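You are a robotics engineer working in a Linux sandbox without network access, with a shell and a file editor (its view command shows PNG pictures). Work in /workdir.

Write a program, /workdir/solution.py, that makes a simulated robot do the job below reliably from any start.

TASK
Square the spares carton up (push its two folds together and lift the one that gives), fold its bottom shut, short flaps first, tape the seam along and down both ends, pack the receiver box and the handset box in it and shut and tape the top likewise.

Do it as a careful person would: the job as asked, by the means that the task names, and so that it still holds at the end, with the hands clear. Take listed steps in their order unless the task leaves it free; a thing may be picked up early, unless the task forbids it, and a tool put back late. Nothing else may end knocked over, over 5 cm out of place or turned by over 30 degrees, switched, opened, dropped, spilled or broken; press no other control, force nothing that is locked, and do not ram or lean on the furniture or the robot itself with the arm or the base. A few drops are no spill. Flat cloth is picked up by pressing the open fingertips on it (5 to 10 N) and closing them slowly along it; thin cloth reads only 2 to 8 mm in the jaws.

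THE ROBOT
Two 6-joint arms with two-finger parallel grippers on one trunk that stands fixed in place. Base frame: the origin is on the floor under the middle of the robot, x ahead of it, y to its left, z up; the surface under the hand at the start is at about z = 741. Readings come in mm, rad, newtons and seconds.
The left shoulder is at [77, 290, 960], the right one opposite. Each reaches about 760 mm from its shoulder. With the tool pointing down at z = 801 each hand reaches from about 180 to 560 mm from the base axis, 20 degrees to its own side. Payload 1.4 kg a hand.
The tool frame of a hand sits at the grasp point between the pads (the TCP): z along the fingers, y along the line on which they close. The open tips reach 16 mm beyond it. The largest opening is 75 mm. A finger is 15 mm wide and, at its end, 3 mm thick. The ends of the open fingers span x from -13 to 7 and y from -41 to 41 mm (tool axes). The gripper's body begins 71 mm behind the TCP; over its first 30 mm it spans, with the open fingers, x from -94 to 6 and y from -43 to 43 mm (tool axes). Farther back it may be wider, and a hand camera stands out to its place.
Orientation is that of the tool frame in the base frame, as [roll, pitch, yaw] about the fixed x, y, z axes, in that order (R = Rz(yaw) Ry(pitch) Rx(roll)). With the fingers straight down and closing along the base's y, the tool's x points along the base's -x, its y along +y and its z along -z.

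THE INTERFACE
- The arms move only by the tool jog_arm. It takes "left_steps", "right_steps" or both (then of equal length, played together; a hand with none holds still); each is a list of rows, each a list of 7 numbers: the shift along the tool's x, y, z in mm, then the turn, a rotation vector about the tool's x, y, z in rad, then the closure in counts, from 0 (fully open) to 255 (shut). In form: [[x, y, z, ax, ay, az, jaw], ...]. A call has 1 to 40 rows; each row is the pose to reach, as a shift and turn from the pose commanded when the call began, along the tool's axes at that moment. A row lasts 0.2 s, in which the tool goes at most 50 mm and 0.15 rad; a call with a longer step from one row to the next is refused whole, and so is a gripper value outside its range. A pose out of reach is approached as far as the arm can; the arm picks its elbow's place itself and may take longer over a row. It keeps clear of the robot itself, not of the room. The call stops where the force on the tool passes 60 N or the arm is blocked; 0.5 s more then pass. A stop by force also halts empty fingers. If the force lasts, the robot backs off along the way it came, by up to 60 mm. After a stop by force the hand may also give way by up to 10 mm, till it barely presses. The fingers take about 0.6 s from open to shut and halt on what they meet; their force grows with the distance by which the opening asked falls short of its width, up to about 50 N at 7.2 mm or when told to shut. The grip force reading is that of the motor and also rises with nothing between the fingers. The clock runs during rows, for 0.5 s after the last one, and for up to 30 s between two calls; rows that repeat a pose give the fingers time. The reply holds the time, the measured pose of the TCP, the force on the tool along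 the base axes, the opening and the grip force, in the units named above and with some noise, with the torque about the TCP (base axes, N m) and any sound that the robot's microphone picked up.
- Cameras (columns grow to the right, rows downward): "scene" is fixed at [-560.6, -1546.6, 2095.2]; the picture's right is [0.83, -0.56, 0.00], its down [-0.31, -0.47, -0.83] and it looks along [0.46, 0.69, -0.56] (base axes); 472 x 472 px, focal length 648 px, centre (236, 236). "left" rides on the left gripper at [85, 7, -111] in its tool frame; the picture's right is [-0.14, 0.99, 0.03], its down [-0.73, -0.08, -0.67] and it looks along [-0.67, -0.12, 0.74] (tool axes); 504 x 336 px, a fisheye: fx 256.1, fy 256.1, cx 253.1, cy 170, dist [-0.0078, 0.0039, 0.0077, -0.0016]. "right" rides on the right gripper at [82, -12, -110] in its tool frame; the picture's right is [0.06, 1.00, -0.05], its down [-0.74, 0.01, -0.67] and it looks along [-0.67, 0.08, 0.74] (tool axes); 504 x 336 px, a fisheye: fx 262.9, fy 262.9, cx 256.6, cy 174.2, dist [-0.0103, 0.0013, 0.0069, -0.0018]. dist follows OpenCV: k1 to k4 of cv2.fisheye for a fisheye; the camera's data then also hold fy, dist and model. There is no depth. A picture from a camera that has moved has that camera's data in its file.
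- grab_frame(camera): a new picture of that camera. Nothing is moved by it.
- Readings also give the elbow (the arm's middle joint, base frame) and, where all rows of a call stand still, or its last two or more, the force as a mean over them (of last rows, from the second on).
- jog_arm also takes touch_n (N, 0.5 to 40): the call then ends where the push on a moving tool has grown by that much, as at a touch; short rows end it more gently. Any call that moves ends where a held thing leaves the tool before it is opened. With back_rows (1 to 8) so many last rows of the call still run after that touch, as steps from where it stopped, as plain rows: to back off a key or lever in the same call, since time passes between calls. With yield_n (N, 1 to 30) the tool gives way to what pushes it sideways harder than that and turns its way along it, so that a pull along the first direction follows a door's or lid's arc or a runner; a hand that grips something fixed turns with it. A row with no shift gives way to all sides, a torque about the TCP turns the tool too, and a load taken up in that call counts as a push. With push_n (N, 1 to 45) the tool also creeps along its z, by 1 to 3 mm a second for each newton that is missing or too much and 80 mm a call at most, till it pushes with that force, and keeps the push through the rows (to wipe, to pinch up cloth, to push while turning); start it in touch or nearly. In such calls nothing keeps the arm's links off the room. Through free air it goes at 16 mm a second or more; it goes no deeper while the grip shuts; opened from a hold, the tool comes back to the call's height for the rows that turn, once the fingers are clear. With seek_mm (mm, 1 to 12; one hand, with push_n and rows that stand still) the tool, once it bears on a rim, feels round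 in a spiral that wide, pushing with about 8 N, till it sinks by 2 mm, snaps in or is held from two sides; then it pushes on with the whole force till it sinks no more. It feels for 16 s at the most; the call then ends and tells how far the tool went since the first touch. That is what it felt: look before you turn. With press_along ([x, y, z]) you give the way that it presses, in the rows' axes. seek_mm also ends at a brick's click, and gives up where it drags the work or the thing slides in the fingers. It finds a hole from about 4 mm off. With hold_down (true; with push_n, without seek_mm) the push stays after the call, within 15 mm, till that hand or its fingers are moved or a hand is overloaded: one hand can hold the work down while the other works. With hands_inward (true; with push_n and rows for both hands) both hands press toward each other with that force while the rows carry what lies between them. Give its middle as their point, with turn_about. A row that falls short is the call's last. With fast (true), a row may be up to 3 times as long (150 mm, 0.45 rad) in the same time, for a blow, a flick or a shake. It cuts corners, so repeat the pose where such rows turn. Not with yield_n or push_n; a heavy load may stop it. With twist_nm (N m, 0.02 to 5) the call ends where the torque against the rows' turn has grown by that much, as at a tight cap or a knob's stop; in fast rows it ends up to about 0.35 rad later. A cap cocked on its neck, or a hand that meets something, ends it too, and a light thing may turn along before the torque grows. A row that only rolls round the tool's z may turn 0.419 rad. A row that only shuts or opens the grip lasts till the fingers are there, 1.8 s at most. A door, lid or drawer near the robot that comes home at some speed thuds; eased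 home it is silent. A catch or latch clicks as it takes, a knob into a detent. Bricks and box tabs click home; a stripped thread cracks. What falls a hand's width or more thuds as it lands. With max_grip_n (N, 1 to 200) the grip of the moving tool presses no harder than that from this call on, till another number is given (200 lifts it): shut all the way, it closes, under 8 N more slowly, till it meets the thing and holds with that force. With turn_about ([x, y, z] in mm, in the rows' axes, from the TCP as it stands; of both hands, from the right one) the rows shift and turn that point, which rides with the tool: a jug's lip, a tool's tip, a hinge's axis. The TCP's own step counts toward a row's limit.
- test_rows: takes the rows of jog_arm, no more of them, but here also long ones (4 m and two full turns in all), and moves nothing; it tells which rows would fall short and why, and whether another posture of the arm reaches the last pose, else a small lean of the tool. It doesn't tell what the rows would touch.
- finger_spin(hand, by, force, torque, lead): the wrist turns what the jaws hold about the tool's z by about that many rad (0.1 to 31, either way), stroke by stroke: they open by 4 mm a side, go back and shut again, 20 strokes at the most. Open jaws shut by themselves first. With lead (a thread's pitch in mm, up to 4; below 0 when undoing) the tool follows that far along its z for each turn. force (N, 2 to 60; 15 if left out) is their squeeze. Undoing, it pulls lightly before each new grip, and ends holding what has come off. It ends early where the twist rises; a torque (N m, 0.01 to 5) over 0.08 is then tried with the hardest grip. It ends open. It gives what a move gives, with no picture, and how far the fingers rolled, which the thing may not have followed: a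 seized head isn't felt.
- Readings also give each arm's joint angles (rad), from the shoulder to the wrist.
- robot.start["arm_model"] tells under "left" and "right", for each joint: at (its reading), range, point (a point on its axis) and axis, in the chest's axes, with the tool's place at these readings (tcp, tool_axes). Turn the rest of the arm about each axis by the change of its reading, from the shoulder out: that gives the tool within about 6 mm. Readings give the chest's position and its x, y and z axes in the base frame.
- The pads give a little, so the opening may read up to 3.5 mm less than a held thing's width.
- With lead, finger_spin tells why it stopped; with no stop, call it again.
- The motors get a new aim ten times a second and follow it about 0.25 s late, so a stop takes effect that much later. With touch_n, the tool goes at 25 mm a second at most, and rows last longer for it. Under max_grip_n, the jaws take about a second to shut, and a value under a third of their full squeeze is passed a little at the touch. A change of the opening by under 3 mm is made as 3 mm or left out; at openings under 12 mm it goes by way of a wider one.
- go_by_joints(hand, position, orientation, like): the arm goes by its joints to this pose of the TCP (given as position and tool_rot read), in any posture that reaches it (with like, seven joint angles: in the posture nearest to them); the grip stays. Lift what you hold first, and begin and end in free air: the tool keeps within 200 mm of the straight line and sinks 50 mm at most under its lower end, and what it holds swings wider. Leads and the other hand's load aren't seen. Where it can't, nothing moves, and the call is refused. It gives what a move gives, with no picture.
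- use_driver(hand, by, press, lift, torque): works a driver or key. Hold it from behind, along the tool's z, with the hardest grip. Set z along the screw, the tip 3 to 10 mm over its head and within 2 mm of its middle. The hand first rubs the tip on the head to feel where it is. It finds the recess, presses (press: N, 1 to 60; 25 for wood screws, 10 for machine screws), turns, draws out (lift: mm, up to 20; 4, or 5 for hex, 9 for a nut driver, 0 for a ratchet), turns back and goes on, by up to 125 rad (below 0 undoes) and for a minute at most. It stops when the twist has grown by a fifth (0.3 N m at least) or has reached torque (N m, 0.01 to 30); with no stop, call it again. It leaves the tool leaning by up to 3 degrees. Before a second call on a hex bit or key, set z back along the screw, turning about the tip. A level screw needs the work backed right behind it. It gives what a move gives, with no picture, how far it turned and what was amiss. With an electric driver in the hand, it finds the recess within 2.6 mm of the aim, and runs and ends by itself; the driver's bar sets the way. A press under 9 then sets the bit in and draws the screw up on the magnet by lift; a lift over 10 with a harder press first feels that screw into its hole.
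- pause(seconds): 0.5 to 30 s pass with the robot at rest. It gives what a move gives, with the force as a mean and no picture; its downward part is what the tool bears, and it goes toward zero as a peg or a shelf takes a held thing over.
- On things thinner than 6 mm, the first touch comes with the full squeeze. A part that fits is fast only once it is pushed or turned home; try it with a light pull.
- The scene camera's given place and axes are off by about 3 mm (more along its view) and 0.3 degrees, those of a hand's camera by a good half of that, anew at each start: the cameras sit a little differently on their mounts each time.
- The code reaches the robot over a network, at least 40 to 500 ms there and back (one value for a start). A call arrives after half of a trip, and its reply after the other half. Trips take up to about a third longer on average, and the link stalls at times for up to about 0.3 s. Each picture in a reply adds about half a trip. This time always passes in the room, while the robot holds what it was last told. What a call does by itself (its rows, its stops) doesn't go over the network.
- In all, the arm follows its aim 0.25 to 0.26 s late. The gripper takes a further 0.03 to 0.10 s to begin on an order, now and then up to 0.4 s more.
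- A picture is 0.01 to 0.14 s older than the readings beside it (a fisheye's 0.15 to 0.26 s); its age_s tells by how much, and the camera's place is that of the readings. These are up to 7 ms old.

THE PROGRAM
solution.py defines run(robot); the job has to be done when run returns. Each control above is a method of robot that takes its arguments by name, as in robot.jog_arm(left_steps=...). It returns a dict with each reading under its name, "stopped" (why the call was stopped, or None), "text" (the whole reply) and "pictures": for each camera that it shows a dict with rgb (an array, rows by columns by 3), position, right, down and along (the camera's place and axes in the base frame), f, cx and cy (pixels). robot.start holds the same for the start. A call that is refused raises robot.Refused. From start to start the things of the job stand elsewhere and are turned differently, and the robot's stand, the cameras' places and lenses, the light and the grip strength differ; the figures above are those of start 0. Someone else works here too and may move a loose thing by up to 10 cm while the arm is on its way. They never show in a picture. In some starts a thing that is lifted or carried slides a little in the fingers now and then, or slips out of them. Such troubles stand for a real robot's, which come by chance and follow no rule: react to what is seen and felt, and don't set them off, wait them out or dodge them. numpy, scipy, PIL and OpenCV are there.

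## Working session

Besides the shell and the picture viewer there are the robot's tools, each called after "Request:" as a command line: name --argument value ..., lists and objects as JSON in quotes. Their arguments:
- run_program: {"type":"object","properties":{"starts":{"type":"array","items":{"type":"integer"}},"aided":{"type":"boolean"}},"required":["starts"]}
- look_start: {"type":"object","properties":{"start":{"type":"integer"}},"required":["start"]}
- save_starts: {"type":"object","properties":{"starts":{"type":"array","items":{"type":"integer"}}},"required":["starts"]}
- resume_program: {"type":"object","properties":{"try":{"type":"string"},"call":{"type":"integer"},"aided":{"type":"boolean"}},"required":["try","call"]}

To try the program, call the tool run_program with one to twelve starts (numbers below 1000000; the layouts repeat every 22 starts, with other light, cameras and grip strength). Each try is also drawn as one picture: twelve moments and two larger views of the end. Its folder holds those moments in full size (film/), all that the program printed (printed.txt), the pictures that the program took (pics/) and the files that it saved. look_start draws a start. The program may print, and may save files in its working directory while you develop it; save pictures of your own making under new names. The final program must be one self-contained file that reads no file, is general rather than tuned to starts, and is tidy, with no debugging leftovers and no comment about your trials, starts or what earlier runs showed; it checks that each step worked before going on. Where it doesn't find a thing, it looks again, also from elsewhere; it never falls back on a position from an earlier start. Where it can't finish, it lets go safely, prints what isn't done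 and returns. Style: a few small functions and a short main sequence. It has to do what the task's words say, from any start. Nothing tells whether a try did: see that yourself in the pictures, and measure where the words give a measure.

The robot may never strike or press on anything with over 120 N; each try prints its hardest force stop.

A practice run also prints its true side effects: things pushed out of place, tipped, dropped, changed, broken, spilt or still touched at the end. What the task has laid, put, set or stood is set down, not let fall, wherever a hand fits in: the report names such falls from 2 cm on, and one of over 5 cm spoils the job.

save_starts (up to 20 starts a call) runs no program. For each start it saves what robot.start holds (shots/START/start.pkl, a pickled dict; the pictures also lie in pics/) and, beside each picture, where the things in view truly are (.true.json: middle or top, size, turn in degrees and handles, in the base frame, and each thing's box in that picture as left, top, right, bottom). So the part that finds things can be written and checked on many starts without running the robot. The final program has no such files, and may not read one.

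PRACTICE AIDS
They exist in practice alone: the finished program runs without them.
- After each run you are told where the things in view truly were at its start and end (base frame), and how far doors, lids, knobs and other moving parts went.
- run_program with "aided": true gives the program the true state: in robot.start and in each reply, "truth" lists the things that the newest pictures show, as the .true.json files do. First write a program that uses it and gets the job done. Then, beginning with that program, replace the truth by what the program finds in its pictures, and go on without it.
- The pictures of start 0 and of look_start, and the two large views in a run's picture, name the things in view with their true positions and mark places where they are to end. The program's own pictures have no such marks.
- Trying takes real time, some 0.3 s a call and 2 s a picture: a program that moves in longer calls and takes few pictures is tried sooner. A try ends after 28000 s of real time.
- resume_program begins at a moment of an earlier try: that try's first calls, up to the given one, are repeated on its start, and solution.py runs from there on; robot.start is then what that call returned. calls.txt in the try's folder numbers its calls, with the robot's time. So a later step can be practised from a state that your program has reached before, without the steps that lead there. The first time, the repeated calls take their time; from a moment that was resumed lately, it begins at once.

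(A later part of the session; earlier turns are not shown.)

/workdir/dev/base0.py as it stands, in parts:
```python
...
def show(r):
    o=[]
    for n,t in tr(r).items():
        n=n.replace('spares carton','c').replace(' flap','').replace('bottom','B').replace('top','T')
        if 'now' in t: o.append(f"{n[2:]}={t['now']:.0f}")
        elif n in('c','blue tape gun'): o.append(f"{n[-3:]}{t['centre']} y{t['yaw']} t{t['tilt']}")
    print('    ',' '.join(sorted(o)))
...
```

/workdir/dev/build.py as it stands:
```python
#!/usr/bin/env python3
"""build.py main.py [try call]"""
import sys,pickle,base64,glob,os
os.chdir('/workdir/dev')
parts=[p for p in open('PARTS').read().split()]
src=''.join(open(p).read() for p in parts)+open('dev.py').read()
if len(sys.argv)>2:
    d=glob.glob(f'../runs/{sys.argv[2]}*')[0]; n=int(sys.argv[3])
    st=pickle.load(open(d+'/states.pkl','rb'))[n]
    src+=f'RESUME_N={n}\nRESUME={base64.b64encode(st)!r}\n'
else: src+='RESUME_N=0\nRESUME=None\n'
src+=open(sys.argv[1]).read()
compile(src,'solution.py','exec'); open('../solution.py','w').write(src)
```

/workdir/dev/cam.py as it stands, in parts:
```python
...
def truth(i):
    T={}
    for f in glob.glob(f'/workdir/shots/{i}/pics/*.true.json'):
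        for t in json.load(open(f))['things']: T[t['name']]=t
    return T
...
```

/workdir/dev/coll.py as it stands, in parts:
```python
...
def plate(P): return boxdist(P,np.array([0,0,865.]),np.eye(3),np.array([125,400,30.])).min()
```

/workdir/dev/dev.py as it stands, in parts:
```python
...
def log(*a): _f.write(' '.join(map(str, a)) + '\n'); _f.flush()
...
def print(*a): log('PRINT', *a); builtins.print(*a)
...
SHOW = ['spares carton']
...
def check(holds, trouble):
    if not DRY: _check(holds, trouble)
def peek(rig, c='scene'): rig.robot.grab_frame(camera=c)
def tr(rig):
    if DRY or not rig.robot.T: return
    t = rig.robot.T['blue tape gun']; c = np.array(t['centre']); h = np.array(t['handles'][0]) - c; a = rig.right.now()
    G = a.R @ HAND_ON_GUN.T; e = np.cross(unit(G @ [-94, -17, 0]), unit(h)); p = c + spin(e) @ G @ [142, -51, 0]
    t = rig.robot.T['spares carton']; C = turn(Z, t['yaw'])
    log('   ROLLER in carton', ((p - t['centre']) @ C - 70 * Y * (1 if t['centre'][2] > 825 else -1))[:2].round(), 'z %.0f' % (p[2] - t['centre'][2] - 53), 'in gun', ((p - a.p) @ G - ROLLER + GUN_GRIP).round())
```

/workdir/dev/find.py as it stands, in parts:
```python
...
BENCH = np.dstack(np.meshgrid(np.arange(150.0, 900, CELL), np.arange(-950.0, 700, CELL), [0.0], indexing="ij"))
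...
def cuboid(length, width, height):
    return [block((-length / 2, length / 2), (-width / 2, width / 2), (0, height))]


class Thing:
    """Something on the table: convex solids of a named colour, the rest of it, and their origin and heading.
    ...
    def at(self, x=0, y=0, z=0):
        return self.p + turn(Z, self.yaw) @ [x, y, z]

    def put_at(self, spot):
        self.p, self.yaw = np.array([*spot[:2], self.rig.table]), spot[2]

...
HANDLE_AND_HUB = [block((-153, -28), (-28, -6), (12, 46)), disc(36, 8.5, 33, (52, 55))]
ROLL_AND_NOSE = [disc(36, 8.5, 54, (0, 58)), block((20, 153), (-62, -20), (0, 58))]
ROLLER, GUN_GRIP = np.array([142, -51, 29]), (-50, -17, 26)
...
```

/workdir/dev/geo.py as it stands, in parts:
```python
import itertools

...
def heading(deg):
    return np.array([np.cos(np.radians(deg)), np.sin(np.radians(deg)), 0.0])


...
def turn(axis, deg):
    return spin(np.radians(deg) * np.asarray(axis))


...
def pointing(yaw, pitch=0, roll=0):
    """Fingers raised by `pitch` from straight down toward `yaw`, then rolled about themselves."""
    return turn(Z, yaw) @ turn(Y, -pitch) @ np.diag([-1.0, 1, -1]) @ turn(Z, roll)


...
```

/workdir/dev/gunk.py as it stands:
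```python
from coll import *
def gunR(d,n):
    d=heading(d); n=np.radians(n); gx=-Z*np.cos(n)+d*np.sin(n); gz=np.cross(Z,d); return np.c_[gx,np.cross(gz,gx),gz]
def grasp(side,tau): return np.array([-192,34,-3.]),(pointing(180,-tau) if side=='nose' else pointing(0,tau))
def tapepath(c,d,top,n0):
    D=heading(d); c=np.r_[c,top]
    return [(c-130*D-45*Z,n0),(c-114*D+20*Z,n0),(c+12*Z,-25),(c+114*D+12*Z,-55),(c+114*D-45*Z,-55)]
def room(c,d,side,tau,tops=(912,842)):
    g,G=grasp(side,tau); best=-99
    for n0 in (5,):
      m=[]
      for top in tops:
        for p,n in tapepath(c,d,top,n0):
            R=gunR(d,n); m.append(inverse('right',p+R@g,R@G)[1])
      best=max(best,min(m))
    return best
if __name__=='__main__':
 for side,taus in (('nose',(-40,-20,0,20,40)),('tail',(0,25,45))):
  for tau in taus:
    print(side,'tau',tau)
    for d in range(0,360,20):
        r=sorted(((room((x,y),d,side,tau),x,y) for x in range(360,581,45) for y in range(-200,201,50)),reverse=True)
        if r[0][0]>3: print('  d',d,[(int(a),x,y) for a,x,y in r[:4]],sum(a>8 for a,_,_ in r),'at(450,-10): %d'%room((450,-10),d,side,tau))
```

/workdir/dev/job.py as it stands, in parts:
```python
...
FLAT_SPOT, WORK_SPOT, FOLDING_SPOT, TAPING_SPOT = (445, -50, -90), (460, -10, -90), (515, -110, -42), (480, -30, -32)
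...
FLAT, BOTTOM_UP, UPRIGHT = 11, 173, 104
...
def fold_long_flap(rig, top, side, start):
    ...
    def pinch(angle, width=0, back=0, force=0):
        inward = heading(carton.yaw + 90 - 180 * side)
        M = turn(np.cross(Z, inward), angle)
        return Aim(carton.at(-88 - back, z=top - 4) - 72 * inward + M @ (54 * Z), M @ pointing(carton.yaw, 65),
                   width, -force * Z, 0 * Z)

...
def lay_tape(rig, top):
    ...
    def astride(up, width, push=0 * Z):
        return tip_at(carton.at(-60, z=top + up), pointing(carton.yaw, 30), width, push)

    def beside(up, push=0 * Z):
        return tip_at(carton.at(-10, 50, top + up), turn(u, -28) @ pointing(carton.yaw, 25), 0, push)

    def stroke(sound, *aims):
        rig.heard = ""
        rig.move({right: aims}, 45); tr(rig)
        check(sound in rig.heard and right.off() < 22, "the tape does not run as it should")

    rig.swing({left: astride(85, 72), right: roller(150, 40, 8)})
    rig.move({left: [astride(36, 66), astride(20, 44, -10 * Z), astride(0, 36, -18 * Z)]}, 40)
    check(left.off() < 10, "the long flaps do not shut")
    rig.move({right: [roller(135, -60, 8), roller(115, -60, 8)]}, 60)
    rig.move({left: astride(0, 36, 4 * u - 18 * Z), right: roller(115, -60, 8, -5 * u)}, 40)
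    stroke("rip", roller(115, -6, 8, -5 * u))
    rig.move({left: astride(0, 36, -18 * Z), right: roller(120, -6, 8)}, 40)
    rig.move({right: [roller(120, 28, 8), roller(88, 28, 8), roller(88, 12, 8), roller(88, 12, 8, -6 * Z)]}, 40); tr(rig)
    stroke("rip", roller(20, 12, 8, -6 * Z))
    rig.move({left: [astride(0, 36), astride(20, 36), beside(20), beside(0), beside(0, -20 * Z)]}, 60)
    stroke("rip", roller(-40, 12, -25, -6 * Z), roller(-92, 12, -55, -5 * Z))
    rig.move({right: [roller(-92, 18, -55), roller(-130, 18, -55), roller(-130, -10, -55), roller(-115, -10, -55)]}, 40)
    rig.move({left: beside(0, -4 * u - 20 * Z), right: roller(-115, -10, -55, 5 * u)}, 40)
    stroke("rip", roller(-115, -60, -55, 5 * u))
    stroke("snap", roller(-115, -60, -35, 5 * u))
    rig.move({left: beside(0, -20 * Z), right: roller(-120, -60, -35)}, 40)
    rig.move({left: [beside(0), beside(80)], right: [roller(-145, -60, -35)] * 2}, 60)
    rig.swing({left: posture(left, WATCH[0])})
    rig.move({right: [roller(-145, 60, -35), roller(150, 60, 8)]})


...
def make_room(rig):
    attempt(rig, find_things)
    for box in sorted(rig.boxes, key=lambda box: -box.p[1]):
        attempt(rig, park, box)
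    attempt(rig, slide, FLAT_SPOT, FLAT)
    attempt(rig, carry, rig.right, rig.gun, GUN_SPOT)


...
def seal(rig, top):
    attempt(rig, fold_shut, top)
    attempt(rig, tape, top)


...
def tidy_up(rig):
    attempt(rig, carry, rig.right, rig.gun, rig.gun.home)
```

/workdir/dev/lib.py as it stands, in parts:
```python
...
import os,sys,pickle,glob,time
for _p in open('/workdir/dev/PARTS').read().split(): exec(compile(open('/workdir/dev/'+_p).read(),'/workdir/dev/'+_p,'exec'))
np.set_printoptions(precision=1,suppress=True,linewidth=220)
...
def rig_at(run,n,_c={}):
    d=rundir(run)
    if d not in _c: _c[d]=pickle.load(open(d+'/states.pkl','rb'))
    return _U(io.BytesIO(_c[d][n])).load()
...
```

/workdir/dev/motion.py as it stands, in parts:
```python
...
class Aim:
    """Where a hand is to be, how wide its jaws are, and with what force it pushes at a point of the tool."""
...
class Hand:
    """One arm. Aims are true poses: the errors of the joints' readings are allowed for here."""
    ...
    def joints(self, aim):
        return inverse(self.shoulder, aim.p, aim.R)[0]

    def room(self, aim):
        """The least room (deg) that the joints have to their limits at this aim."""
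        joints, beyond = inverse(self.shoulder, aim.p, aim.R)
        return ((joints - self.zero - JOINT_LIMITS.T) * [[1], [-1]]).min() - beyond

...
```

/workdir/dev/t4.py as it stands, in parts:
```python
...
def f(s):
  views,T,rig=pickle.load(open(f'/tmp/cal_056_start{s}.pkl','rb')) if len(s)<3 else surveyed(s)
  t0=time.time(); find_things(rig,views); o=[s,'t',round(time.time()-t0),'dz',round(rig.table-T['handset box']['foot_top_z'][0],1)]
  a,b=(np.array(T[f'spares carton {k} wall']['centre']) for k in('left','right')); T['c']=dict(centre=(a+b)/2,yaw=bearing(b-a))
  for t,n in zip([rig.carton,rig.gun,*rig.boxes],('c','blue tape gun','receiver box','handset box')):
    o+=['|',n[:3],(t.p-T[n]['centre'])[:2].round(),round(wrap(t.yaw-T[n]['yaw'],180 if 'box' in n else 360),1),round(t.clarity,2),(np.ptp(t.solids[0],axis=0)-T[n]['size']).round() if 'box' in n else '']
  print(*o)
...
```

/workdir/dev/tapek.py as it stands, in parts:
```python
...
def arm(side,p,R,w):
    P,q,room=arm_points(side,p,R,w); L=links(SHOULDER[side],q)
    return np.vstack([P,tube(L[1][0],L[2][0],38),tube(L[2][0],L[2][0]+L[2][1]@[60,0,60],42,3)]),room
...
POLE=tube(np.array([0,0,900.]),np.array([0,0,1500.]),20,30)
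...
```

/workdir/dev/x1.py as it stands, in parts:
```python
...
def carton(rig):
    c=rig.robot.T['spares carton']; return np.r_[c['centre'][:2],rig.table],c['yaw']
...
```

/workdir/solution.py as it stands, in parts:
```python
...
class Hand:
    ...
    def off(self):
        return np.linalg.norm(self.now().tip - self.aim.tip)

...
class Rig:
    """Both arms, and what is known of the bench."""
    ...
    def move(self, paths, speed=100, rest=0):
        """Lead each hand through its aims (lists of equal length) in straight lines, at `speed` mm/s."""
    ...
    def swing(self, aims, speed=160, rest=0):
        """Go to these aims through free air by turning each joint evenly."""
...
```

```bash
cd /workdir && cat dev/tapek.py | head -50; cat > /tmp/s.py <<'E'
import sys; sys.path.insert(0,'/workdir/dev')
from lib import *
from tapek import arm,plate,dist,POLE
rig=rig_at('076',286); L=rig.left; L.zero=0*L.zero; c=rig.carton
def pinch(side,top,angle,pitch,back=0):
    inward = heading(c.yaw + 90 - 180 * side); M = turn(np.cross(Z, inward), angle)
    return Aim(c.at(-88 - back, z=top - 4) - 72 * inward + M @ (54 * Z), M @ pointing(c.yaw, pitch),0,0*Z,0*Z)
for pitch in (65,70,75,80):
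  for spot in (FOLDING_SPOT,TAPING_SPOT,WORK_SPOT):
    c.put_at(spot)
    angs={FOLDING_SPOT:(0,40,78),TAPING_SPOT:(0,45),WORK_SPOT:(0,)}[spot]
    A=[pinch(s,t,a,pitch,b) for s in (0,1) for t in (104,173) for a in angs for b in ((0,) if spot==FOLDING_SPOT else (0,55))]
    print(pitch,spot,np.array([L.room(a) for a in A]).round(),min(plate(arm('left',a.p,a.R,0)[0]) for a in A).round())
E
python3 /tmp/s.py
```

```text
from coll import *
from gunk import gunR
from scipy.spatial import cKDTree
def tube(a,b,r,n=8):
    e=unit(b-a); p=unit(np.cross(e,[.1,.2,1])); q=np.cross(e,p)
    return np.array([c+r*(np.cos(t)*p+np.sin(t)*q) for c in np.linspace(a,b,n) for t in np.arange(8)*np.pi/4])
def arm(side,p,R,w):
    P,q,room=arm_points(side,p,R,w); L=links(SHOULDER[side],q)
    return np.vstack([P,tube(L[1][0],L[2][0],38),tube(L[2][0],L[2][0]+L[2][1]@[60,0,60],42,3)]),room
GUN=np.array([[x,34+y,z] for x in range(-295,-160,20) for y in(-11,11) for z in(-17,17)]+[[-106+54*np.cos(t),59.5+54*np.sin(t),z] for t in np.arange(16)*np.pi/8 for z in(-29,0,29)]+[[x,y,z] for x,y in((10,0),(0,-11),(-12,26),(-40,0),(-80,0),(-120,0),(-160,20)) for z in(-29,29)])
POLE=tube(np.array([0,0,900.]),np.array([0,0,1500.]),20,30)
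def dist(A,B): return cKDTree(A).query(B)[0].min()
def score(c,d,tau,hu=-10,lean=28,pitch=25,v=False):
    D=heading(d); G=pointing(180,-tau); g=np.array([-192,34,-3.]); V=heading(d-90); o=[]
    for top in (915,835):
        C=np.r_[c,top]; R=turn(D,lean)@pointing(d+180,pitch); H,hr=arm('left',C-hu*D+50*V-R@[0,0,16],R,0)
        R=pointing(d+180,33); H1,hr1=arm('left',C+60*D-R@[0,0,16],R,36)
        for i,(p,n) in enumerate([(C-135*D-45*Z,8),(C-114*D+22*Z,8),(C-20*D+12*Z,8),(C-20*D+12*Z,8),(C+40*D+12*Z,-25),(C+100*D+20*Z,-55),(C+125*D,-55),(C+114*D-45*Z,-55),(C+120*D-45*Z,-35)]):
            R=gunR(d,n); A,r=arm('right',p+R@g,R@G,22); A=np.vstack([A,p+GUN@R.T])
            o.append([r,min(hr,hr1),dist(A,H1 if i<3 else H),dist(A,POLE),plate(A)])
    if v: print(np.array(o))
    return np.min(o,0)
if __name__=='__main__':
    res=[]
    for tau in (10,20,30):
      for d in (130,140,150,160):
        for x in (430,470,510):
          for y in (-150,-100,-50,0,50):
            s=score((x,y),d,tau); res.append((min(s[0]*2,s[1]*2,*s[2:]),tau,d,x,y,s))
    res.sort(key=lambda r:-r[0])
    for r in res[:25]: print(*r[1:])
65 (515, -110, -42) [58. 43. 11. 65. 57. 22. 58. 43. 12. 64. 58. 23.] 35.0
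65 (480, -30, -32) [43. 31. 27. 19. 49. 38. 35. 23. 35. 22. 34. 25. 42. 31. 40. 29.] 43.0
65 (460, -10, -90) [28. 24. 28. 24. 25. 23. 25. 23.] 38.0
70 (515, -110, -42) [48. 34.  7. 60. 48. 18. 48. 34.  8. 59. 49. 19.] 35.0
70 (480, -30, -32) [39. 27. 18. 10. 44. 34. 32. 20. 31. 18. 24. 18. 37. 26. 36. 24.] 40.0
70 (460, -10, -90) [23. 19. 23. 19. 21. 18. 21. 18.] 37.0
75 (515, -110, -42) [38. 26.  3. 53. 40. 14. 38. 26.  4. 53. 40. 15.] 35.0
75 (480, -30, -32) [33. 24. 10.  0. 40. 29. 29. 17. 27. 15. 14.  6. 33. 21. 32. 20.] 25.0
75 (460, -10, -90) [18. 14. 18. 14. 16. 13. 16. 13.] 37.0
80 (515, -110, -42) [28. 17. -0. 43. 32. 11. 27. 18.  0. 42. 32. 11.] 35.0
80 (480, -30, -32) [21. 16.  2. -9. 37. 26. 22. 15. 16.  9.  4. -6. 29. 17. 23. 17.] 15.0
80 (460, -10, -90) [14.  9. 14.  8. 11.  8. 11.  8.] 36.0
```

```bash
cd /workdir && cat >> /tmp/s.py <<'E'
print()
res=[]
for x in (485,500,515):
  for y in (-150,-130,-110,-80,-50):
    for yaw in (-60,-54,-48,-42,-36,-30):
      c.put_at((x,y,yaw)); A=[pinch(s,t,78,70,3) for s in (0,1) for t in (104,173)]
      r=[L.room(a) for a in A]; res.append((round(min(r),1),x,y,yaw,np.round(r)))
for r in sorted(res,key=lambda r:-r[0])[:14]: print(r)
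E
python3 /tmp/s.py | tail -14
```

```text
(np.float64(11.0), 515, -150, -48, array([13., 23., 11., 21.]))
(np.float64(10.6), 515, -150, -42, array([11., 21., 14., 24.]))
(np.float64(9.4), 500, -150, -48, array([11., 21.,  9., 20.]))
(np.float64(8.9), 515, -150, -54, array([17., 27.,  9., 19.]))
(np.float64(8.7), 515, -150, -36, array([ 9., 19., 18., 27.]))
(np.float64(8.4), 515, -130, -42, array([ 8., 19., 11., 21.]))
(np.float64(8.2), 500, -150, -42, array([ 8., 19., 13., 23.]))
(np.float64(7.9), 485, -150, -48, array([ 8., 19.,  8., 19.]))
(np.float64(7.8), 515, -150, -60, array([22., 31.,  8., 18.]))
(np.float64(7.8), 515, -130, -48, array([12., 22.,  8., 18.]))
(np.float64(7.7), 515, -150, -30, array([ 8., 18., 23., 32.]))
(np.float64(7.2), 500, -150, -54, array([15., 24.,  7., 18.]))
(np.float64(6.4), 500, -150, -36, array([ 6., 17., 17., 26.]))
(np.float64(6.4), 515, -110, -42, array([ 6., 17.,  7., 18.]))
```

```bash
cd /workdir && python3 - <<'E'
import re
s=open('dev/job.py').read()
s=s.replace("(515, -110, -42)","(510, -150, -45)").replace("carton.at(-88 - back","carton.at(-91 - back").replace("M @ pointing(carton.yaw, 65)","M @ pointing(carton.yaw, 70)")
s=s.replace("""        rig.heard = ""
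        rig.move({right: aims}, 45); tr(rig)
        check(sound in rig.heard and right.off() < 22, "the tape does not run as it should")
""","""        rig.move({right: aims}, 45); tr(rig)
        check(sound in rig.heard and right.off() < 22, "the tape does not run as it should")
        rig.heard = ""
""").replace("    rig.swing({left: astride(85, 72)","    rig.heard = \"\"\n    rig.swing({left: astride(85, 72)")
s=s.replace("135, -60, 8","135, -38, 8").replace("115, -60, 8","115, -38, 8").replace(", -60, -55",", -42, -55").replace(", -60, -35",", -42, -35")
s+='''

JOB = {"making room": make_room,
       "squaring the carton up": erect,
       "shutting and taping the bottom": lambda rig: seal(rig, BOTTOM_UP),
       "packing the boxes": fill,
       "shutting and taping the top": lambda rig: seal(rig, UPRIGHT),
       "putting the tape gun back": tidy_up}


def run(robot):
    rig, to_do = Rig(robot), list(JOB)
    try:
        while to_do:
            JOB[to_do[0]](rig)
            to_do.pop(0)
        print("The carton is packed and taped.")
    except (Trouble, robot.Refused) as trouble:
        print(f"Giving up: {trouble}. Not done: {', '.join(to_do)}.")
        with contextlib.suppress(Trouble, robot.Refused):
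            let_go(rig)
'''
open('dev/job.py','w').write(s)
s=open('dev/geo.py').read(); s=s.replace("import itertools","import contextlib\nimport itertools"); open('dev/geo.py','w').write(s)
s=open('dev/dev.py').read()
s+='''TROUBLES = [2]
_let_go = let_go
def let_go(rig):
    log('WHERE', *[f'{f.name}:{f.line[:60]}' for f in traceback.extract_tb(__import__('sys').exc_info()[2])][1:]); peek(rig)
    TROUBLES[0] -= 1
    if TROUBLES[0] < 0: raise RuntimeError('enough')
    _let_go(rig)
def job(rig, first=0):
    for name in list(JOB)[first:]:
        log('==', name); JOB[name](rig)
    peek(rig); log('DONE')
'''
open('dev/dev.py','w').write(s)
E
cat > dev/m_all.py <<'E'
SHOW+=['receiver box','handset box','blue tape gun']
def main(rig): job(rig)
E
cat > dev/all.sh <<'E'
#!/bin/bash
# build the whole job with logging (no dry run)
cd /workdir; python3 dev/build.py ${1:-m_all.py} && python3 -m pyflakes solution.py 2>/dev/null | grep -i undefined; true
E
chmod +x dev/all.sh; cat dev/t4.py; ls runs | tail -22 | tr '\n' ' '; python3 -m pyflakes --version
```

```text
from lib import *
from multiprocessing import Pool
def f(s):
  views,T,rig=pickle.load(open(f'/tmp/cal_056_start{s}.pkl','rb')) if len(s)<3 else surveyed(s)
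  t0=time.time(); find_things(rig,views); o=[s,'t',round(time.time()-t0),'dz',round(rig.table-T['handset box']['foot_top_z'][0],1)]
  a,b=(np.array(T[f'spares carton {k} wall']['centre']) for k in('left','right')); T['c']=dict(centre=(a+b)/2,yaw=bearing(b-a))
  for t,n in zip([rig.carton,rig.gun,*rig.boxes],('c','blue tape gun','receiver box','handset box')):
    o+=['|',n[:3],(t.p-T[n]['centre'])[:2].round(),round(wrap(t.yaw-T[n]['yaw'],180 if 'box' in n else 360),1),round(t.clarity,2),(np.ptp(t.solids[0],axis=0)-T[n]['size']).round() if 'box' in n else '']
  print(*o)
Pool(5).map(f,sys.argv[1:])
056_start5 057_start13 058_start13 059_start18 060_start18 061_start18 062_start18 063_start18 064_start18 065_start18 066_start18 067_start18 068_start18 069_start18 070_start18 071_start18 072_start18 073_start18 074_start18 075_start18 076_start18 077_start18 
python3.13: No module named pyflakes
```

```bash
cd /workdir && cat dev/cam.py | head -20; cat > dev/t6.py <<'E'
"""reach check of make_room / tidy_up on all layouts, from the truth"""
from lib import *
from cam import start,truth
from tapek import arm,plate,dist,POLE
Hand.joints_now=lambda s:s.joints(s.aim); Hand.width=lambda s:75; View=lambda h:None
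Thing.locate=lambda s,*a:[]; _c=check
def check(h,t):
    if 'reach' in t or 'room' in t: _c(h,t)
def attempt(rig,step,*a):
    global cur
    cur=step.__name__
    try: step(rig,*a)
    except Trouble as t: out.append(f'\n    !!{cur}: {t}')
def find_things(rig):
    rig.table=T['handset box']['foot_top_z'][0]
    rig.things = rig.carton, rig.gun, *rig.boxes = [Thing(rig, "carton", "card", cuboid(340, 241, 9)),Thing(rig, "tape gun", "blue", HANDLE_AND_HUB, ROLL_AND_NOSE, GUN_GRIP, 200, 4),Thing(rig, "rbox", "box", cuboid(126, 52, 34)), Thing(rig, "hbox", "box", cuboid(126, 52, 34))]
    for t,n in zip(rig.things,('spares carton','blue tape gun','receiver box','handset box')): t.put_at((*T[n]['centre'][:2],T[n]['yaw'])); t.home=(*t.p[:2],t.yaw)
    rig.carton.p=rig.carton.at(70); rig.top=(BENCH[...,0]>300)&(BENCH[...,1]<500)&(BENCH[...,0]<750)
    out.extend(str([int(v) for v in (*t.p[:2],t.yaw)]) for t in rig.things)
_g=grips
def grips(h,t,s):
    r=_g(h,t,s); o=f'{t.name[0]}:'+'/'.join('%.0f'%np.degrees(np.arccos(-a.R[2,2])) for a in r)
    if out[-1]!=o: out.append(o)
    return r
for s in map(int,sys.argv[1:]) if sys.argv[1:] else range(22):
    T=truth(s); last=dict(start(s),text='',stopped=None); out=[]
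    class Fake:
        start=last
        def __getattr__(s,n): return lambda **k:last
    rig=Rig(Fake())
    try: make_room(rig); tidy_up(rig)
    except KeyError as e: out.append(f'missing {e}')
    print(s,*out)
E
cd dev && python3 t6.py
```

```text
import numpy as np, cv2, json, glob, pickle
def project(c,P):
    d=np.asarray(P,float)-np.asarray(c['position'])
    x,y,z=d@np.asarray(c['right']),d@np.asarray(c['down']),d@np.asarray(c['along'])
    if c.get('model')=='fisheye':
        r=np.hypot(x,y)+1e-9; t=np.arctan2(r,z); k=c['dist']
        s=t*(1+k[0]*t**2+k[1]*t**4+k[2]*t**6+k[3]*t**8)/r
        return np.stack([c['cx']+c['f']*x*s,c['cy']+c['fy']*y*s],-1)
    return np.stack([c['cx']+c['f']*x/z,c['cy']+c['f']*y/z],-1)
def ray(c,uv):
    uv=np.asarray(uv,float)
    x=(uv[...,0]-c['cx'])/c['f']; y=(uv[...,1]-c['cy'])/c.get('fy',c['f']); z=np.ones_like(x)
    if c.get('model')=='fisheye':
        rd=np.hypot(x,y)+1e-9; t=rd.copy(); k=c['dist']
        for _ in range(8): t=rd/(1+k[0]*t**2+k[1]*t**4+k[2]*t**6+k[3]*t**8)
        x,y,z=x/rd*np.sin(t),y/rd*np.sin(t),np.cos(t)
    d=x[...,None]*np.asarray(c['right'])+y[...,None]*np.asarray(c['down'])+z[...,None]*np.asarray(c['along'])
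    return d/np.linalg.norm(d,axis=-1,keepdims=True)
def load(png):
    c=json.load(open(png[:-4]+'.json')); c['rgb']=cv2.imread(png)[...,::-1].copy()
Trying again: the receiver box is not in the fingers.
Trying again: the receiver box is not in the fingers.
Trying again: the receiver box is not in the fingers.Traceback (most recent call last):
  File "/workdir/dev/t6.py", line 31, in <module>
    try: make_room(rig); tidy_up(rig)
         ~~~~~~~~~^^^^^
  File "/workdir/dev/job.py", line 318, in make_room
    attempt(rig, park, box)
    ~~~~~~~^^^^^^^^^^^^^^^^
  File "/workdir/dev/job.py", line 312, in attempt
    step(rig, *details)
    ~~~~^^^^^^^^^^^^^^^
  File "/workdir/dev/handle.py", line 62, in park
    carry(rig, rig.left, box, (*spot[:2], 0))
    ~~~~~^^^^^^^^^^^^^^^^^^^^^^^^^^^^^^^^^^^^
  File "/workdir/dev/handle.py", line 48, in carry
    take(rig, hand, thing, lambda: grips(hand, thing, spot)[0])
    ~~~~^^^^^^^^^^^^^^^^^^^^^^^^^^^^^^^^^^^^^^^^^^^^^^^^^^^^^^^
  File "/workdir/dev/handle.py", line 32, in take
    check(abs(hand.width() - np.ptp(thing.solids[0][:, 1])) < 12, f"the {thing.name} is not in the fingers")
    ~~~~~^^^^^^^^^^^^^^^^^^^^^^^^^^^^^^^^^^^^^^^^^^^^^^^^^^^^^^^^^^^^^^^^^^^^^^^^^^^^^^^^^^^^^^^^^^^^^^^^^^^
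  File "/workdir/dev/motion.py", line 9, in check
    raise Trouble(trouble)
lib.Trouble: the receiver box is not in the fingers
```

```bash
cd /workdir/dev && sed -i "s/^from lib import \*/exec(open('\/workdir\/dev\/lib.py').read())/" t6.py && python3 t6.py 2>&1 | tail -50
```

```text
0 [507, -140, -50] [470, -513, 56] [378, 126, 130] [335, 259, -109] h:0/0 r:0/0 t:0/0
1 missing 'blue tape gun'
2 missing 'spares carton'
3 missing 'blue tape gun'
4 [369, -172, -82] [540, -496, 19] [351, 235, -173] [502, 103, 174] r:0/0 h:0/0 t:0/0
5 missing 'blue tape gun'
6 missing 'blue tape gun'
7 missing 'blue tape gun'
8 missing 'blue tape gun'
9 [475, -150, -69] [591, -473, -16] [386, 134, -41] [598, 100, 53] r:0/0 h:10/0 t:10/10
10 missing 'blue tape gun'
11 missing 'blue tape gun'
12 missing 'blue tape gun'
13 [487, -251, 25] [443, -619, 30] [518, -39, 68] [356, -39, -100] r:10/0 h:0/0 t:0/0
14 [403, -144, -108] [472, -540, 44] [475, 101, -59] [638, 96, -160] r:0/0 h:40/40 t:0/0
15 missing 'blue tape gun'
16 [440, -144, -26] [580, -513, 46] [277, 82, 80] [429, 195, -11] h:0/0 r:0/0 t:11/10 t:10/11
17 missing 'blue tape gun'
18 missing 'blue tape gun'
19 [449, -50, -74] [503, -358, 2] [424, 266, -47] [661, 218, 143] r:0/0 h:30/30 t:0/0
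20 missing 'blue tape gun'
21 missing 'blue tape gun'
```

```bash
cd /workdir && cat dev/layouts.py | head -30; ls runs | tr '\n' ' ' | cut -c1-1500
```

```text
from cam import *
from geo import *
import sys
def rect(c,yaw,a0,a1,b):
    u,v=heading(yaw)[:2],heading(yaw+90)[:2]; c=np.array(c[:2])
    return np.array([c+a0*u-b*v,c+a1*u-b*v,c+a1*u+b*v,c+a0*u+b*v])
def alltruth(i):
    T={}
    for d in glob.glob('/workdir/shots/*'):
        n=int(d.split('/')[-1])
        if n%22==i: T.update(truth(n))
    return T
if __name__=='__main__':
  ims=[]; s=0.2
  for i in range(22):
    T=alltruth(i); im=np.full((200,290,3),255,np.uint8)
    px=lambda P:np.round(np.c_[(550-P[:,1])*s,(980-P[:,0])*s]).astype(np.int32)
    for y in range(-800,501,100): cv2.line(im,*px(np.array([[0,y],[1000,y]])).tolist(),(170,170,170) if y==0 else (232,232,232))
    for x in range(0,1000,100): cv2.line(im,*px(np.array([[x,-900],[x,550]])).tolist(),(170,170,170) if x==500 else (232,232,232))
    o=[i]
    for n,col in(('spares carton',(190,130,70)),('receiver box',(0,0,200)),('handset box',(0,160,160)),('blue tape gun',(255,100,0)),('carton leaflet',(90,90,90))):
        if n not in T: continue
        t=T[n]; a,b=t['size'][0]/2,t['size'][1]/2
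        P=rect(t['centre'],t['yaw'],-100,240,120) if n=='spares carton' else rect(t['centre'],t['yaw'],-a,a,b)
        cv2.polylines(im,[px(P)],True,col); cv2.circle(im,px((P[1:2]+P[2:3])/2)[0].tolist(),2,col,-1)
        o+=[n[:3],[int(x) for x in t['centre'][:2]],int(t['yaw'])]
    print(*o)
    cv2.putText(im,str(i),(3,15),0,.5,(0,0,0)); im[:,-1]=0; im[-1]=0; ims.append(im)
  ims+=[ims[0]*0]*3
  save('../v/layouts.png',np.vstack([np.hstack(ims[i:i+5]) for i in range(0,25,5)]))
003_start0 004_start0 005_start18 006_start18 007_start18 008_start19 009_start19 010_start19 011_start19 013_start19 014_start18 015_start18 016_start18 017_start18 018_start18 019_start18 020_start18 021_start18 022_start18 023_start18 023_start3 024_start18 025_start18 026_start18 027_start18 028_start18 029_start18 030_start18 031_start18 032_start18 033_start18 034_start18 035_start18 036_start18 037_start18 038_start18 039_start18 040_start18 041_start18 042_start18 043_start18 044_start18 045_start18 046_start18 047_start18 048_start18 049_start18 050_start18 051_start18 052_start18 053_start18 054_start0 054_start18 054_start5 054_start9 055_start0 055_start13 056_start13 056_start19 056_start2 056_start5 057_start13 058_start13 059_start18 060_start18 061_start18 062_start18 063_start18 064_start18 065_start18 066_start18 067_start18 068_start18 069_start18 070_start18 071_start18 072_start18 073_start18 074_start18 075_start18 076_start18 077_start18 
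```

```bash
cd /workdir/dev && sed -i "s/^from cam import start,truth/from cam import start; from layouts import alltruth as truth/; s/    for t,n in zip(rig.things,('spares/    T.setdefault('blue tape gun',dict(centre=(490,-550),yaw=56))\n&/" t6.py && python3 t6.py 2>&1 | tail -50
```

```text
0 [507, -140, -50] [470, -513, 56] [378, 126, 130] [335, 259, -109] h:0/0 r:0/0 t:0/0
1 [478, -117, -137] [490, -550, 56] [657, 108, 4] [475, 170, 89] h:0/0 r:40/40
2 missing 'spares carton'
3 [482, -315, -101] [490, -550, 56] [484, -4, -72] [613, 5, 144] h:40/40 r:10/10
4 [369, -172, -82] [540, -496, 19] [351, 235, -173] [502, 103, 174] r:0/0 h:0/0 t:0/0
5 [534, -321, -98] [490, -550, 56] [484, -12, 19] [663, 89, -134] h:25/0 r:10/0
6 [489, -326, -92] [490, -550, 56] [612, -33, 74] [620, 138, 0] h:30/30 r:30/0
7 [385, -146, -94] [490, -550, 56] [427, 192, -82] [577, 160, -27] r:0/0 h:20/20
8 [453, -273, -98] [490, -550, 56] [382, 45, 90] [602, -14, -68] r:0/0 h:40/40
9 [475, -150, -69] [591, -473, -16] [386, 134, -41] [598, 100, 53] r:0/0 h:10/0 t:10/10
10 [494, -261, -87] [490, -550, 56] [450, 197, -121] [440, 0, -95] r:0/0 h:0/0
11 [475, -200, -122] [490, -550, 56] [459, 185, -13] [582, 79, 7] r:0/0 h:21/20
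12 [498, -160, -111] [490, -550, 56] [343, 121, 98] [472, 122, 85] h:0/0 r:0/0
13 [487, -251, 25] [443, -619, 30] [518, -39, 68] [356, -39, -100] r:10/0 h:0/0 t:0/0
14 [403, -144, -108] [472, -540, 44] [475, 101, -59] [638, 96, -160] r:0/0 h:40/40 t:0/0
15 [465, -252, -76] [490, -550, 56] [375, 235, 150] [457, 122, 174] r:0/0 h:0/0
16 [440, -144, -26] [580, -513, 46] [277, 82, 80] [429, 195, -11] h:0/0 r:0/0 t:11/10 t:10/11
17 [430, -171, -122] [490, -550, 56] [656, 91, 177] [401, 180, 81] h:0/0 r:40/40
18 [404, -156, -86] [490, -550, 56] [541, 118, 78] [370, 162, 178] h:0/0 r:0/0
19 [449, -50, -74] [503, -358, 2] [424, 266, -47] [661, 218, 143] r:0/0 h:30/30 t:0/0
20 [507, -176, -78] [490, -550, 56] [354, 100, -170] [568, 137, -28] h:20/20 r:0/0
21 [475, -223, -85] [490, -550, 56] [401, 78, -115] [555, 38, 174] r:0/0 h:20/20
```

```bash
cd /workdir && dev/all.sh && cat > dev/sum.sh <<'E'
#!/bin/bash
# sum.sh [run]: outcome of each try of a run
cd /workdir; N=${1:-$(ls runs | tail -1 | cut -d_ -f1)}; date
for R in runs/${N}_*; do echo "--- $R $(grep '^#' $R/log.txt | tail -1 | cut -d' ' -f1-3)"; awk '/^#/{c=$1} /^(PRINT|WHERE|DONE|[A-Za-z]*Error)/{print c, $0} /TEXT/{t=$0; sub(/.*TEXT/,"",t); if (t !~ /^ heard: (rip|snap|, )*$/) print $1,$2,t}' $R/log.txt | cut -c1-260; done
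E
cat > dev/show.sh <<'E'
#!/bin/bash
# show.sh run_prefix from to : log lines of these calls
cd /workdir; R=$(ls -d runs/$1* | head -1); awk -v a=$2 -v b=$3 '/^#/{n=substr($1,2)+0} n>=a&&n<=b' $R/log.txt | sed 's/\. / /g; s/\.\]/]/g; s/  */ /g; s/\[ /[/g; s/, /,/g' | python3 -c "
import sys
old=set()
for l in sys.stdin:
    w=l.split()
    if l[0]==' ' and w and not w[0].isupper():
        n=[x for x in w if x not in old]; old=set(w)
        if n: print('   ',*n)
    else: print(l.rstrip()[:200])"
E
chmod +x dev/*.sh
```

```text
(no output)
```

Request:
run_program --starts '[18,0,14]' --aided true

```text
start 18: the program ran to its end; ended at 439 s after 238 calls; force stops 0; side effects: none; picture: runs/078_start18/film.png
truly, at the start (base frame, mm): spares carton middle [400.0, -87.0, 737.0], turned -86.0 degrees; receiver box middle [541.0, 118.0, 754.0], turned 78.0 degrees; spares carton inside top [355.0, -90.0, 808.0], turned -86.0 degrees; handset box middle [370.0, 162.0, 751.0], turned 178.0 degrees; spares carton back wall middle [408.0, -227.0, 745.0], turned to 178.0 degrees (shut 90.0, open 0.0); spares carton back bottom flap middle [322.0, -232.0, 745.0], turned to 0.0 degrees (shut 90.0, open 0.0); spares carton front bottom flap middle [314.0, -93.0, 737.0], turned to 0.0 degrees (shut 90.0, open 0.0); spares carton left wall middle [398.0, -57.0, 743.0], turned to 2.0 degrees (shut 90.0, open 0.0); spares carton left bottom flap middle [316.0, -62.0, 743.0], turned to 0.0 degrees (shut 90.0, open 0.0); spares carton back top flap middle [494.0, -222.0, 745.0], turned to 0.0 degrees (shut 90.0, open 0.0); spares carton front top flap middle [486.0, -82.0, 737.0], turned to 0.0 degrees (shut 90.0, open 0.0); spares carton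 left top flap middle [480.0, -52.0, 743.0], turned to 0.0 degrees (shut 90.0, open 0.0); carton leaflet middle [798.0, -151.0, 868.0], turned -107.0 degrees
truly, at the end (base frame, mm): receiver box middle [414.0, 438.0, 754.0], turned 4.0 degrees; spares carton inside top [400.0, 149.0, 808.0], turned -88.0 degrees; handset box middle [415.0, 384.0, 751.0], turned -176.0 degrees
truly, parts that move: spares carton back wall turns from 90 (shut) to 0 (open) degrees: 178 at the start, 121.8 to 178 on the way, 157.4 at the end; spares carton back bottom flap turns from 90 (shut) to 0 (open) degrees: 0 at the start, 0 to 0.2 on the way, 0.2 at the end; spares carton front bottom flap turns from 90 (shut) to 0 (open) degrees: 0 at the start, 0 to 0.2 on the way, 0.2 at the end; spares carton left wall turns from 90 (shut) to 0 (open) degrees: 2 at the start, 2 to 58.2 on the way, 22.6 at the end; spares carton left bottom flap turns from 90 (shut) to 0 (open) degrees: 0 at the start, 0 to 0.4 on the way, 0.2 at the end; spares carton back top flap turns from 90 (shut) to 0 (open) degrees: 0 at the start, 0 to 0.2 on the way, 0.2 at the end; spares carton front top flap turns from 90 (shut) to 0 (open) degrees: 0 at the start, 0 to 0.9 on the way, 0.8 at the end; spares carton left top flap turns from 90 (shut) to 0 (open) degrees: 0 at the start, 0 to 0.4 on the way, 0.2 at the end
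Trying again: the fingers do not get round the tape gun.
Trying again: the fold does not give.
Trying again: the carton is not square.
 line 1136, in run
    main(rig)
    ~~~~^^^^^
  File "solution.py", line 1195, in main
    def main(rig): job(rig)
                   ~~~^^^^^
  File "solution.py", line 1190, in job
    log('==', name); JOB[name](rig)
                     ~~~~~~~~~^^^^^
  File "solution.py", line 1033, in erect
    attempt(rig, square_up)
    ~~~~~~~^^^^^^^^^^^^^^^^
  File "solution.py", line 1019, in attempt
    let_go(rig)
    ~~~~~~^^^^^
  File "solution.py", line 1186, in let_go
    if TROUBLES[0] < 0: raise RuntimeError('enough')
                        ^^^^^^^^^^^^^^^^^^^^^^^^^^^^
RuntimeError: enough

start 0: the program ran to its end; ended at 410 s after 220 calls; force stops 0; side effects: sp carton is still touched; sp carton right is still touched; sp carton left is still touched; picture: runs/078_start0/film.png
truly, at the start (base frame, mm): spares carton middle [463.0, -87.0, 743.0], turned -50.0 degrees; receiver box middle [378.0, 126.0, 759.0], turned 130.0 degrees; spares carton inside top [429.0, -115.0, 814.0], turned -50.0 degrees; handset box middle [335.0, 259.0, 756.0], turned -109.0 degrees; spares carton left wall middle [444.0, -64.0, 749.0], turned to 2.0 degrees (shut 90.0, open 0.0); blue tape gun middle [470.0, -513.0, 770.0], turned 56.0 degrees; spares carton left top flap middle [507.0, -11.0, 749.0], turned to 0.0 degrees (shut 90.0, open 0.0); spares carton left bottom flap middle [381.0, -117.0, 749.0], turned to 0.0 degrees (shut 90.0, open 0.0); spares carton front top flap middle [530.0, -32.0, 743.0], turned to 0.0 degrees (shut 90.0, open 0.0); spares carton front bottom flap middle [397.0, -142.0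, 743.0], turned to 0.0 degrees (shut 90.0, open 0.0); spares carton back bottom flap middle [487.0, -250.0, 751.0], turned to 0.0 degrees (shut 90.0, open 0.0)
truly, at the end (base frame, mm): receiver box middle [450.0, 432.0, 759.0], turned 179.0 degrees; spares carton inside top [399.0, 42.0, 832.0], turned -82.0 degrees; handset box middle [427.0, 349.0, 756.0], turned 180.0 degrees; spares carton right wall middle [469.0, -126.0, 810.0], turned to 13.0 degrees (shut 90.0, open 0.0); spares carton left wall middle [440.0, 70.0, 775.0], turned to 13.0 degrees (shut 90.0, open 0.0); spares carton back wall middle [464.0, -91.0, 822.0], turned to 167.0 degrees (shut 90.0, open 0.0); spares carton right top flap middle [550.0, -114.0, 809.0], turned to -0.0 degrees (shut 90.0, open 0.0); spares carton right bottom flap middle [387.0, -138.0, 809.0], turned to -0.0 degrees (shut 90.0, open 0.0); spares carton left bottom flap middle [358.0, 58.0, 775.0], turned to 0.0 degrees (shut 90.0, open 0.0); spares carton left top flap middle [521.0, 82.0, 775.0], turned to 0.0 degrees (shut 90.0, open 0.0); spares carton back top flap middle [549.0, -78.0, 822.0], turned to 0.0 degrees (shut 90.0, open 0.0); spares carton back bottom flap middle [378.0, -103.0, 822.0], turned to 0.0 degrees (shut 90.0, open 0.0); spares carton front bottom flap middle [360.0, 23.0, 762.0], turned to 0.0 degrees (shut 90.0, open 0.0); spares carton front top flap middle [530.0, 48.0, 762.0], turned to 0.0 degrees (shut 90.0, open 0.0); blue tape gun middle [487.0, -548.0, 770.0], turned 55.0 degrees; carton leaflet middle [862.0, -41.0, 874.0], turned -84.0 degrees
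truly, parts that move: spares carton left wall turns from 90 (shut) to 0 (open) degrees: 2 at the start, 2 to 13.8 on the way, 13 at the end; spares carton left top flap turns from 90 (shut) to 0 (open) degrees: 0 at the start, 0 to 0 on the way, 0 at the end; spares carton left bottom flap turns from 90 (shut) to 0 (open) degrees: 0 at the start, 0 to 0 on the way, 0 at the end; spares carton front top flap turns from 90 (shut) to 0 (open) degrees: 0 at the start, 0 to 0 on the way, 0 at the end; spares carton front bottom flap turns from 90 (shut) to 0 (open) degrees: 0 at the start, 0 to 0 on the way, 0 at the end; spares carton back bottom flap turns from 90 (shut) to 0 (open) degrees: 0 at the start, 0 to 0 on the way, 0 at the end; spares carton back wall turns from 90 (shut) to 0 (open) degrees: 178 at the start, 166.2 to 178 on the way, 167 at the end; spares carton back top flap turns from 90 (shut) to 0 (open) degrees: 0 at the start, 0 to 0 on the way, 0 at the end
Trying again: the receiver box is not where it was.
Trying again: the receiver box is not where it was put.
Trying again: the fold does not give.
 line 1136, in run
    main(rig)
    ~~~~^^^^^
  File "solution.py", line 1195, in main
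    def main(rig): job(rig)
                   ~~~^^^^^
  File "solution.py", line 1190, in job
    log('==', name); JOB[name](rig)
                     ~~~~~~~~~^^^^^
  File "solution.py", line 1033, in erect
    attempt(rig, square_up)
    ~~~~~~~^^^^^^^^^^^^^^^^
  File "solution.py", line 1019, in attempt
    let_go(rig)
    ~~~~~~^^^^^
  File "solution.py", line 1186, in let_go
    if TROUBLES[0] < 0: raise RuntimeError('enough')
                        ^^^^^^^^^^^^^^^^^^^^^^^^^^^^
RuntimeError: enough

start 14: the program ran to its end; ended at 465 s after 240 calls; force stops 0; side effects: none; picture: runs/078_start14/film.png
truly, at the start (base frame, mm): spares carton middle [425.0, -78.0, 734.0], turned -108.0 degrees; receiver box middle [475.0, 101.0, 751.0], turned -59.0 degrees; spares carton inside top [383.0, -64.0, 806.0], turned -108.0 degrees; handset box middle [638.0, 96.0, 748.0], turned -160.0 degrees; blue tape gun middle [472.0, -540.0, 761.0], turned 44.0 degrees; spares carton left bottom flap middle [356.0, -24.0, 740.0], turned to 0.0 degrees (shut 90.0, open 0.0); spares carton left wall middle [434.0, -49.0, 740.0], turned to 2.0 degrees (shut 90.0, open 0.0); spares carton front bottom flap middle [343.0, -51.0, 734.0], turned to 0.0 degrees (shut 90.0, open 0.0); spares carton left top flap middle [513.0, -74.0, 740.0], turned to 0.0 degrees (shut 90.0, open 0.0); spares carton right wall middle [373.0, -240.0, 736.0], turned to 2.0 degrees (shut 90.0, open 0.0); spares carton right top flap middle [452.0, -265.0, 736.0], turned to -0.0 degrees (shut 90.0, open 0.0); spares carton front top flap middle [507.0, -104.0, 734.0], turned to 0.0 degrees (shut 90.0, open 0.0); spares carton right bottom flap middle [295.0, -215.0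, 736.0], turned to -0.0 degrees (shut 90.0, open 0.0); spares carton back wall middle [383.0, -211.0, 743.0], turned to 178.0 degrees (shut 90.0, open 0.0); spares carton back top flap middle [465.0, -237.0, 743.0], turned to 0.0 degrees (shut 90.0, open 0.0); spares carton back bottom flap middle [300.0, -185.0, 743.0], turned to 0.0 degrees (shut 90.0, open 0.0)
truly, at the end (base frame, mm): receiver box middle [444.0, 445.0, 751.0], turned -2.0 degrees; spares carton inside top [401.0, 13.0, 806.0], turned -98.0 degrees; handset box middle [441.0, 360.0, 748.0], turned 177.0 degrees
truly, parts that move: spares carton left bottom flap turns from 90 (shut) to 0 (open) degrees: 0 at the start, 0 to 0 on the way, 0 at the end; spares carton left wall turns from 90 (shut) to 0 (open) degrees: 2 at the start, 2 to 2 on the way, 2 at the end; spares carton front bottom flap turns from 90 (shut) to 0 (open) degrees: 0 at the start, 0 to 0 on the way, 0 at the end; spares carton left top flap turns from 90 (shut) to 0 (open) degrees: 0 at the start, 0 to 0 on the way, 0 at the end; spares carton right wall turns from 90 (shut) to 0 (open) degrees: 2 at the start, 2 to 2 on the way, 2 at the end; spares carton right top flap turns from 90 (shut) to 0 (open) degrees: -0 at the start, -0 to -0 on the way, -0 at the end; spares carton front top flap turns from 90 (shut) to 0 (open) degrees: 0 at the start, 0 to 0 on the way, 0 at the end; spares carton right bottom flap turns from 90 (shut) to 0 (open) degrees: -0 at the start, -0 to -0 on the way, -0 at the end
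Trying again: a move was stopped.
Trying again: the carton is not square.
Trying again: the carton is not square.
 line 1136, in run
    main(rig)
    ~~~~^^^^^
  File "solution.py", line 1195, in main
    def main(rig): job(rig)
                   ~~~^^^^^
  File "solution.py", line 1190, in job
    log('==', name); JOB[name](rig)
                     ~~~~~~~~~^^^^^
  File "solution.py", line 1033, in erect
    attempt(rig, square_up)
    ~~~~~~~^^^^^^^^^^^^^^^^
  File "solution.py", line 1019, in attempt
    let_go(rig)
    ~~~~~~^^^^^
  File "solution.py", line 1186, in let_go
    if TROUBLES[0] < 0: raise RuntimeError('enough')
                        ^^^^^^^^^^^^^^^^^^^^^^^^^^^^
RuntimeError: enough
```

```bash
cd /workdir && dev/sum.sh
```

```text
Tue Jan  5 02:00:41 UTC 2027
--- runs/078_start0 #219 push_folds 410
#61 PRINT Trying again: the receiver box is not where it was.
#61 WHERE park:carry(rig, rig.left, box, (*spot[:2], 0)) carry:take(rig, hand, thing, lambda: grips(hand, thing, spot)[0]) take:check(thing.locate([View(hand)]) is not None, f"the {thing.n check:if not DRY: _check(holds, trouble) check:raise Trouble(trouble)
#124 PRINT Trying again: the receiver box is not where it was put.
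#124 WHERE park:carry(rig, rig.left, box, (*spot[:2], 0)) carry:check(thing.locate([View(hand)]) is not None, f"the {thing.n check:if not DRY: _check(holds, trouble) check:raise Trouble(trouble)
#219 PRINT Trying again: the fold does not give.
#219 WHERE square_up:push_folds(rig) push_folds:check(right.off() < 25, "the fold does not give") check:if not DRY: _check(holds, trouble) check:raise Trouble(trouble)
#219 RuntimeError: enough
--- runs/078_start14 #237 see_carton 463
#55 take  stopped in row 4 (left hand): the held thing left the tool; the commanded pose is now the measured one
#56 PRINT Trying again: a move was stopped.
#56 WHERE park:carry(rig, rig.left, box, (*spot[:2], 0)) carry:take(rig, hand, thing, lambda: grips(hand, thing, spot)[0]) take:rig.move({hand: hand.aim.shifted(70 * Z)}) move:self.play({hand: track + track[-1:] * rest for hand, track i play:raise Trouble("a m
#162 PRINT Trying again: the carton is not square.
#162 WHERE square_up:check(abs(see_carton(rig, tube, [55], [53])[0] - 90) < 12, " check:if not DRY: _check(holds, trouble) check:raise Trouble(trouble)
#237 PRINT Trying again: the carton is not square.
#237 WHERE square_up:check(abs(see_carton(rig, tube, [55], [53])[0] - 90) < 12, " check:if not DRY: _check(holds, trouble) check:raise Trouble(trouble)
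#237 RuntimeError: enough
--- runs/078_start18 #235 see_carton 438
#81 PRINT Trying again: the fingers do not get round the tape gun.
#81 WHERE carry:take(rig, hand, thing, lambda: grips(hand, thing, spot)[0]) take:check(hand.off() < 12, f"the fingers do not get round the {t check:if not DRY: _check(holds, trouble) check:raise Trouble(trouble)
#157 PRINT Trying again: the fold does not give.
#157 WHERE square_up:push_folds(rig) push_folds:check(right.off() < 25, "the fold does not give") check:if not DRY: _check(holds, trouble) check:raise Trouble(trouble)
#160 let_go  heard: thud
#235 PRINT Trying again: the carton is not square.
#235 WHERE square_up:check(abs(see_carton(rig, tube, [55], [53])[0] - 90) < 12, " check:if not DRY: _check(holds, trouble) check:raise Trouble(trouble)
#235 RuntimeError: enough
```

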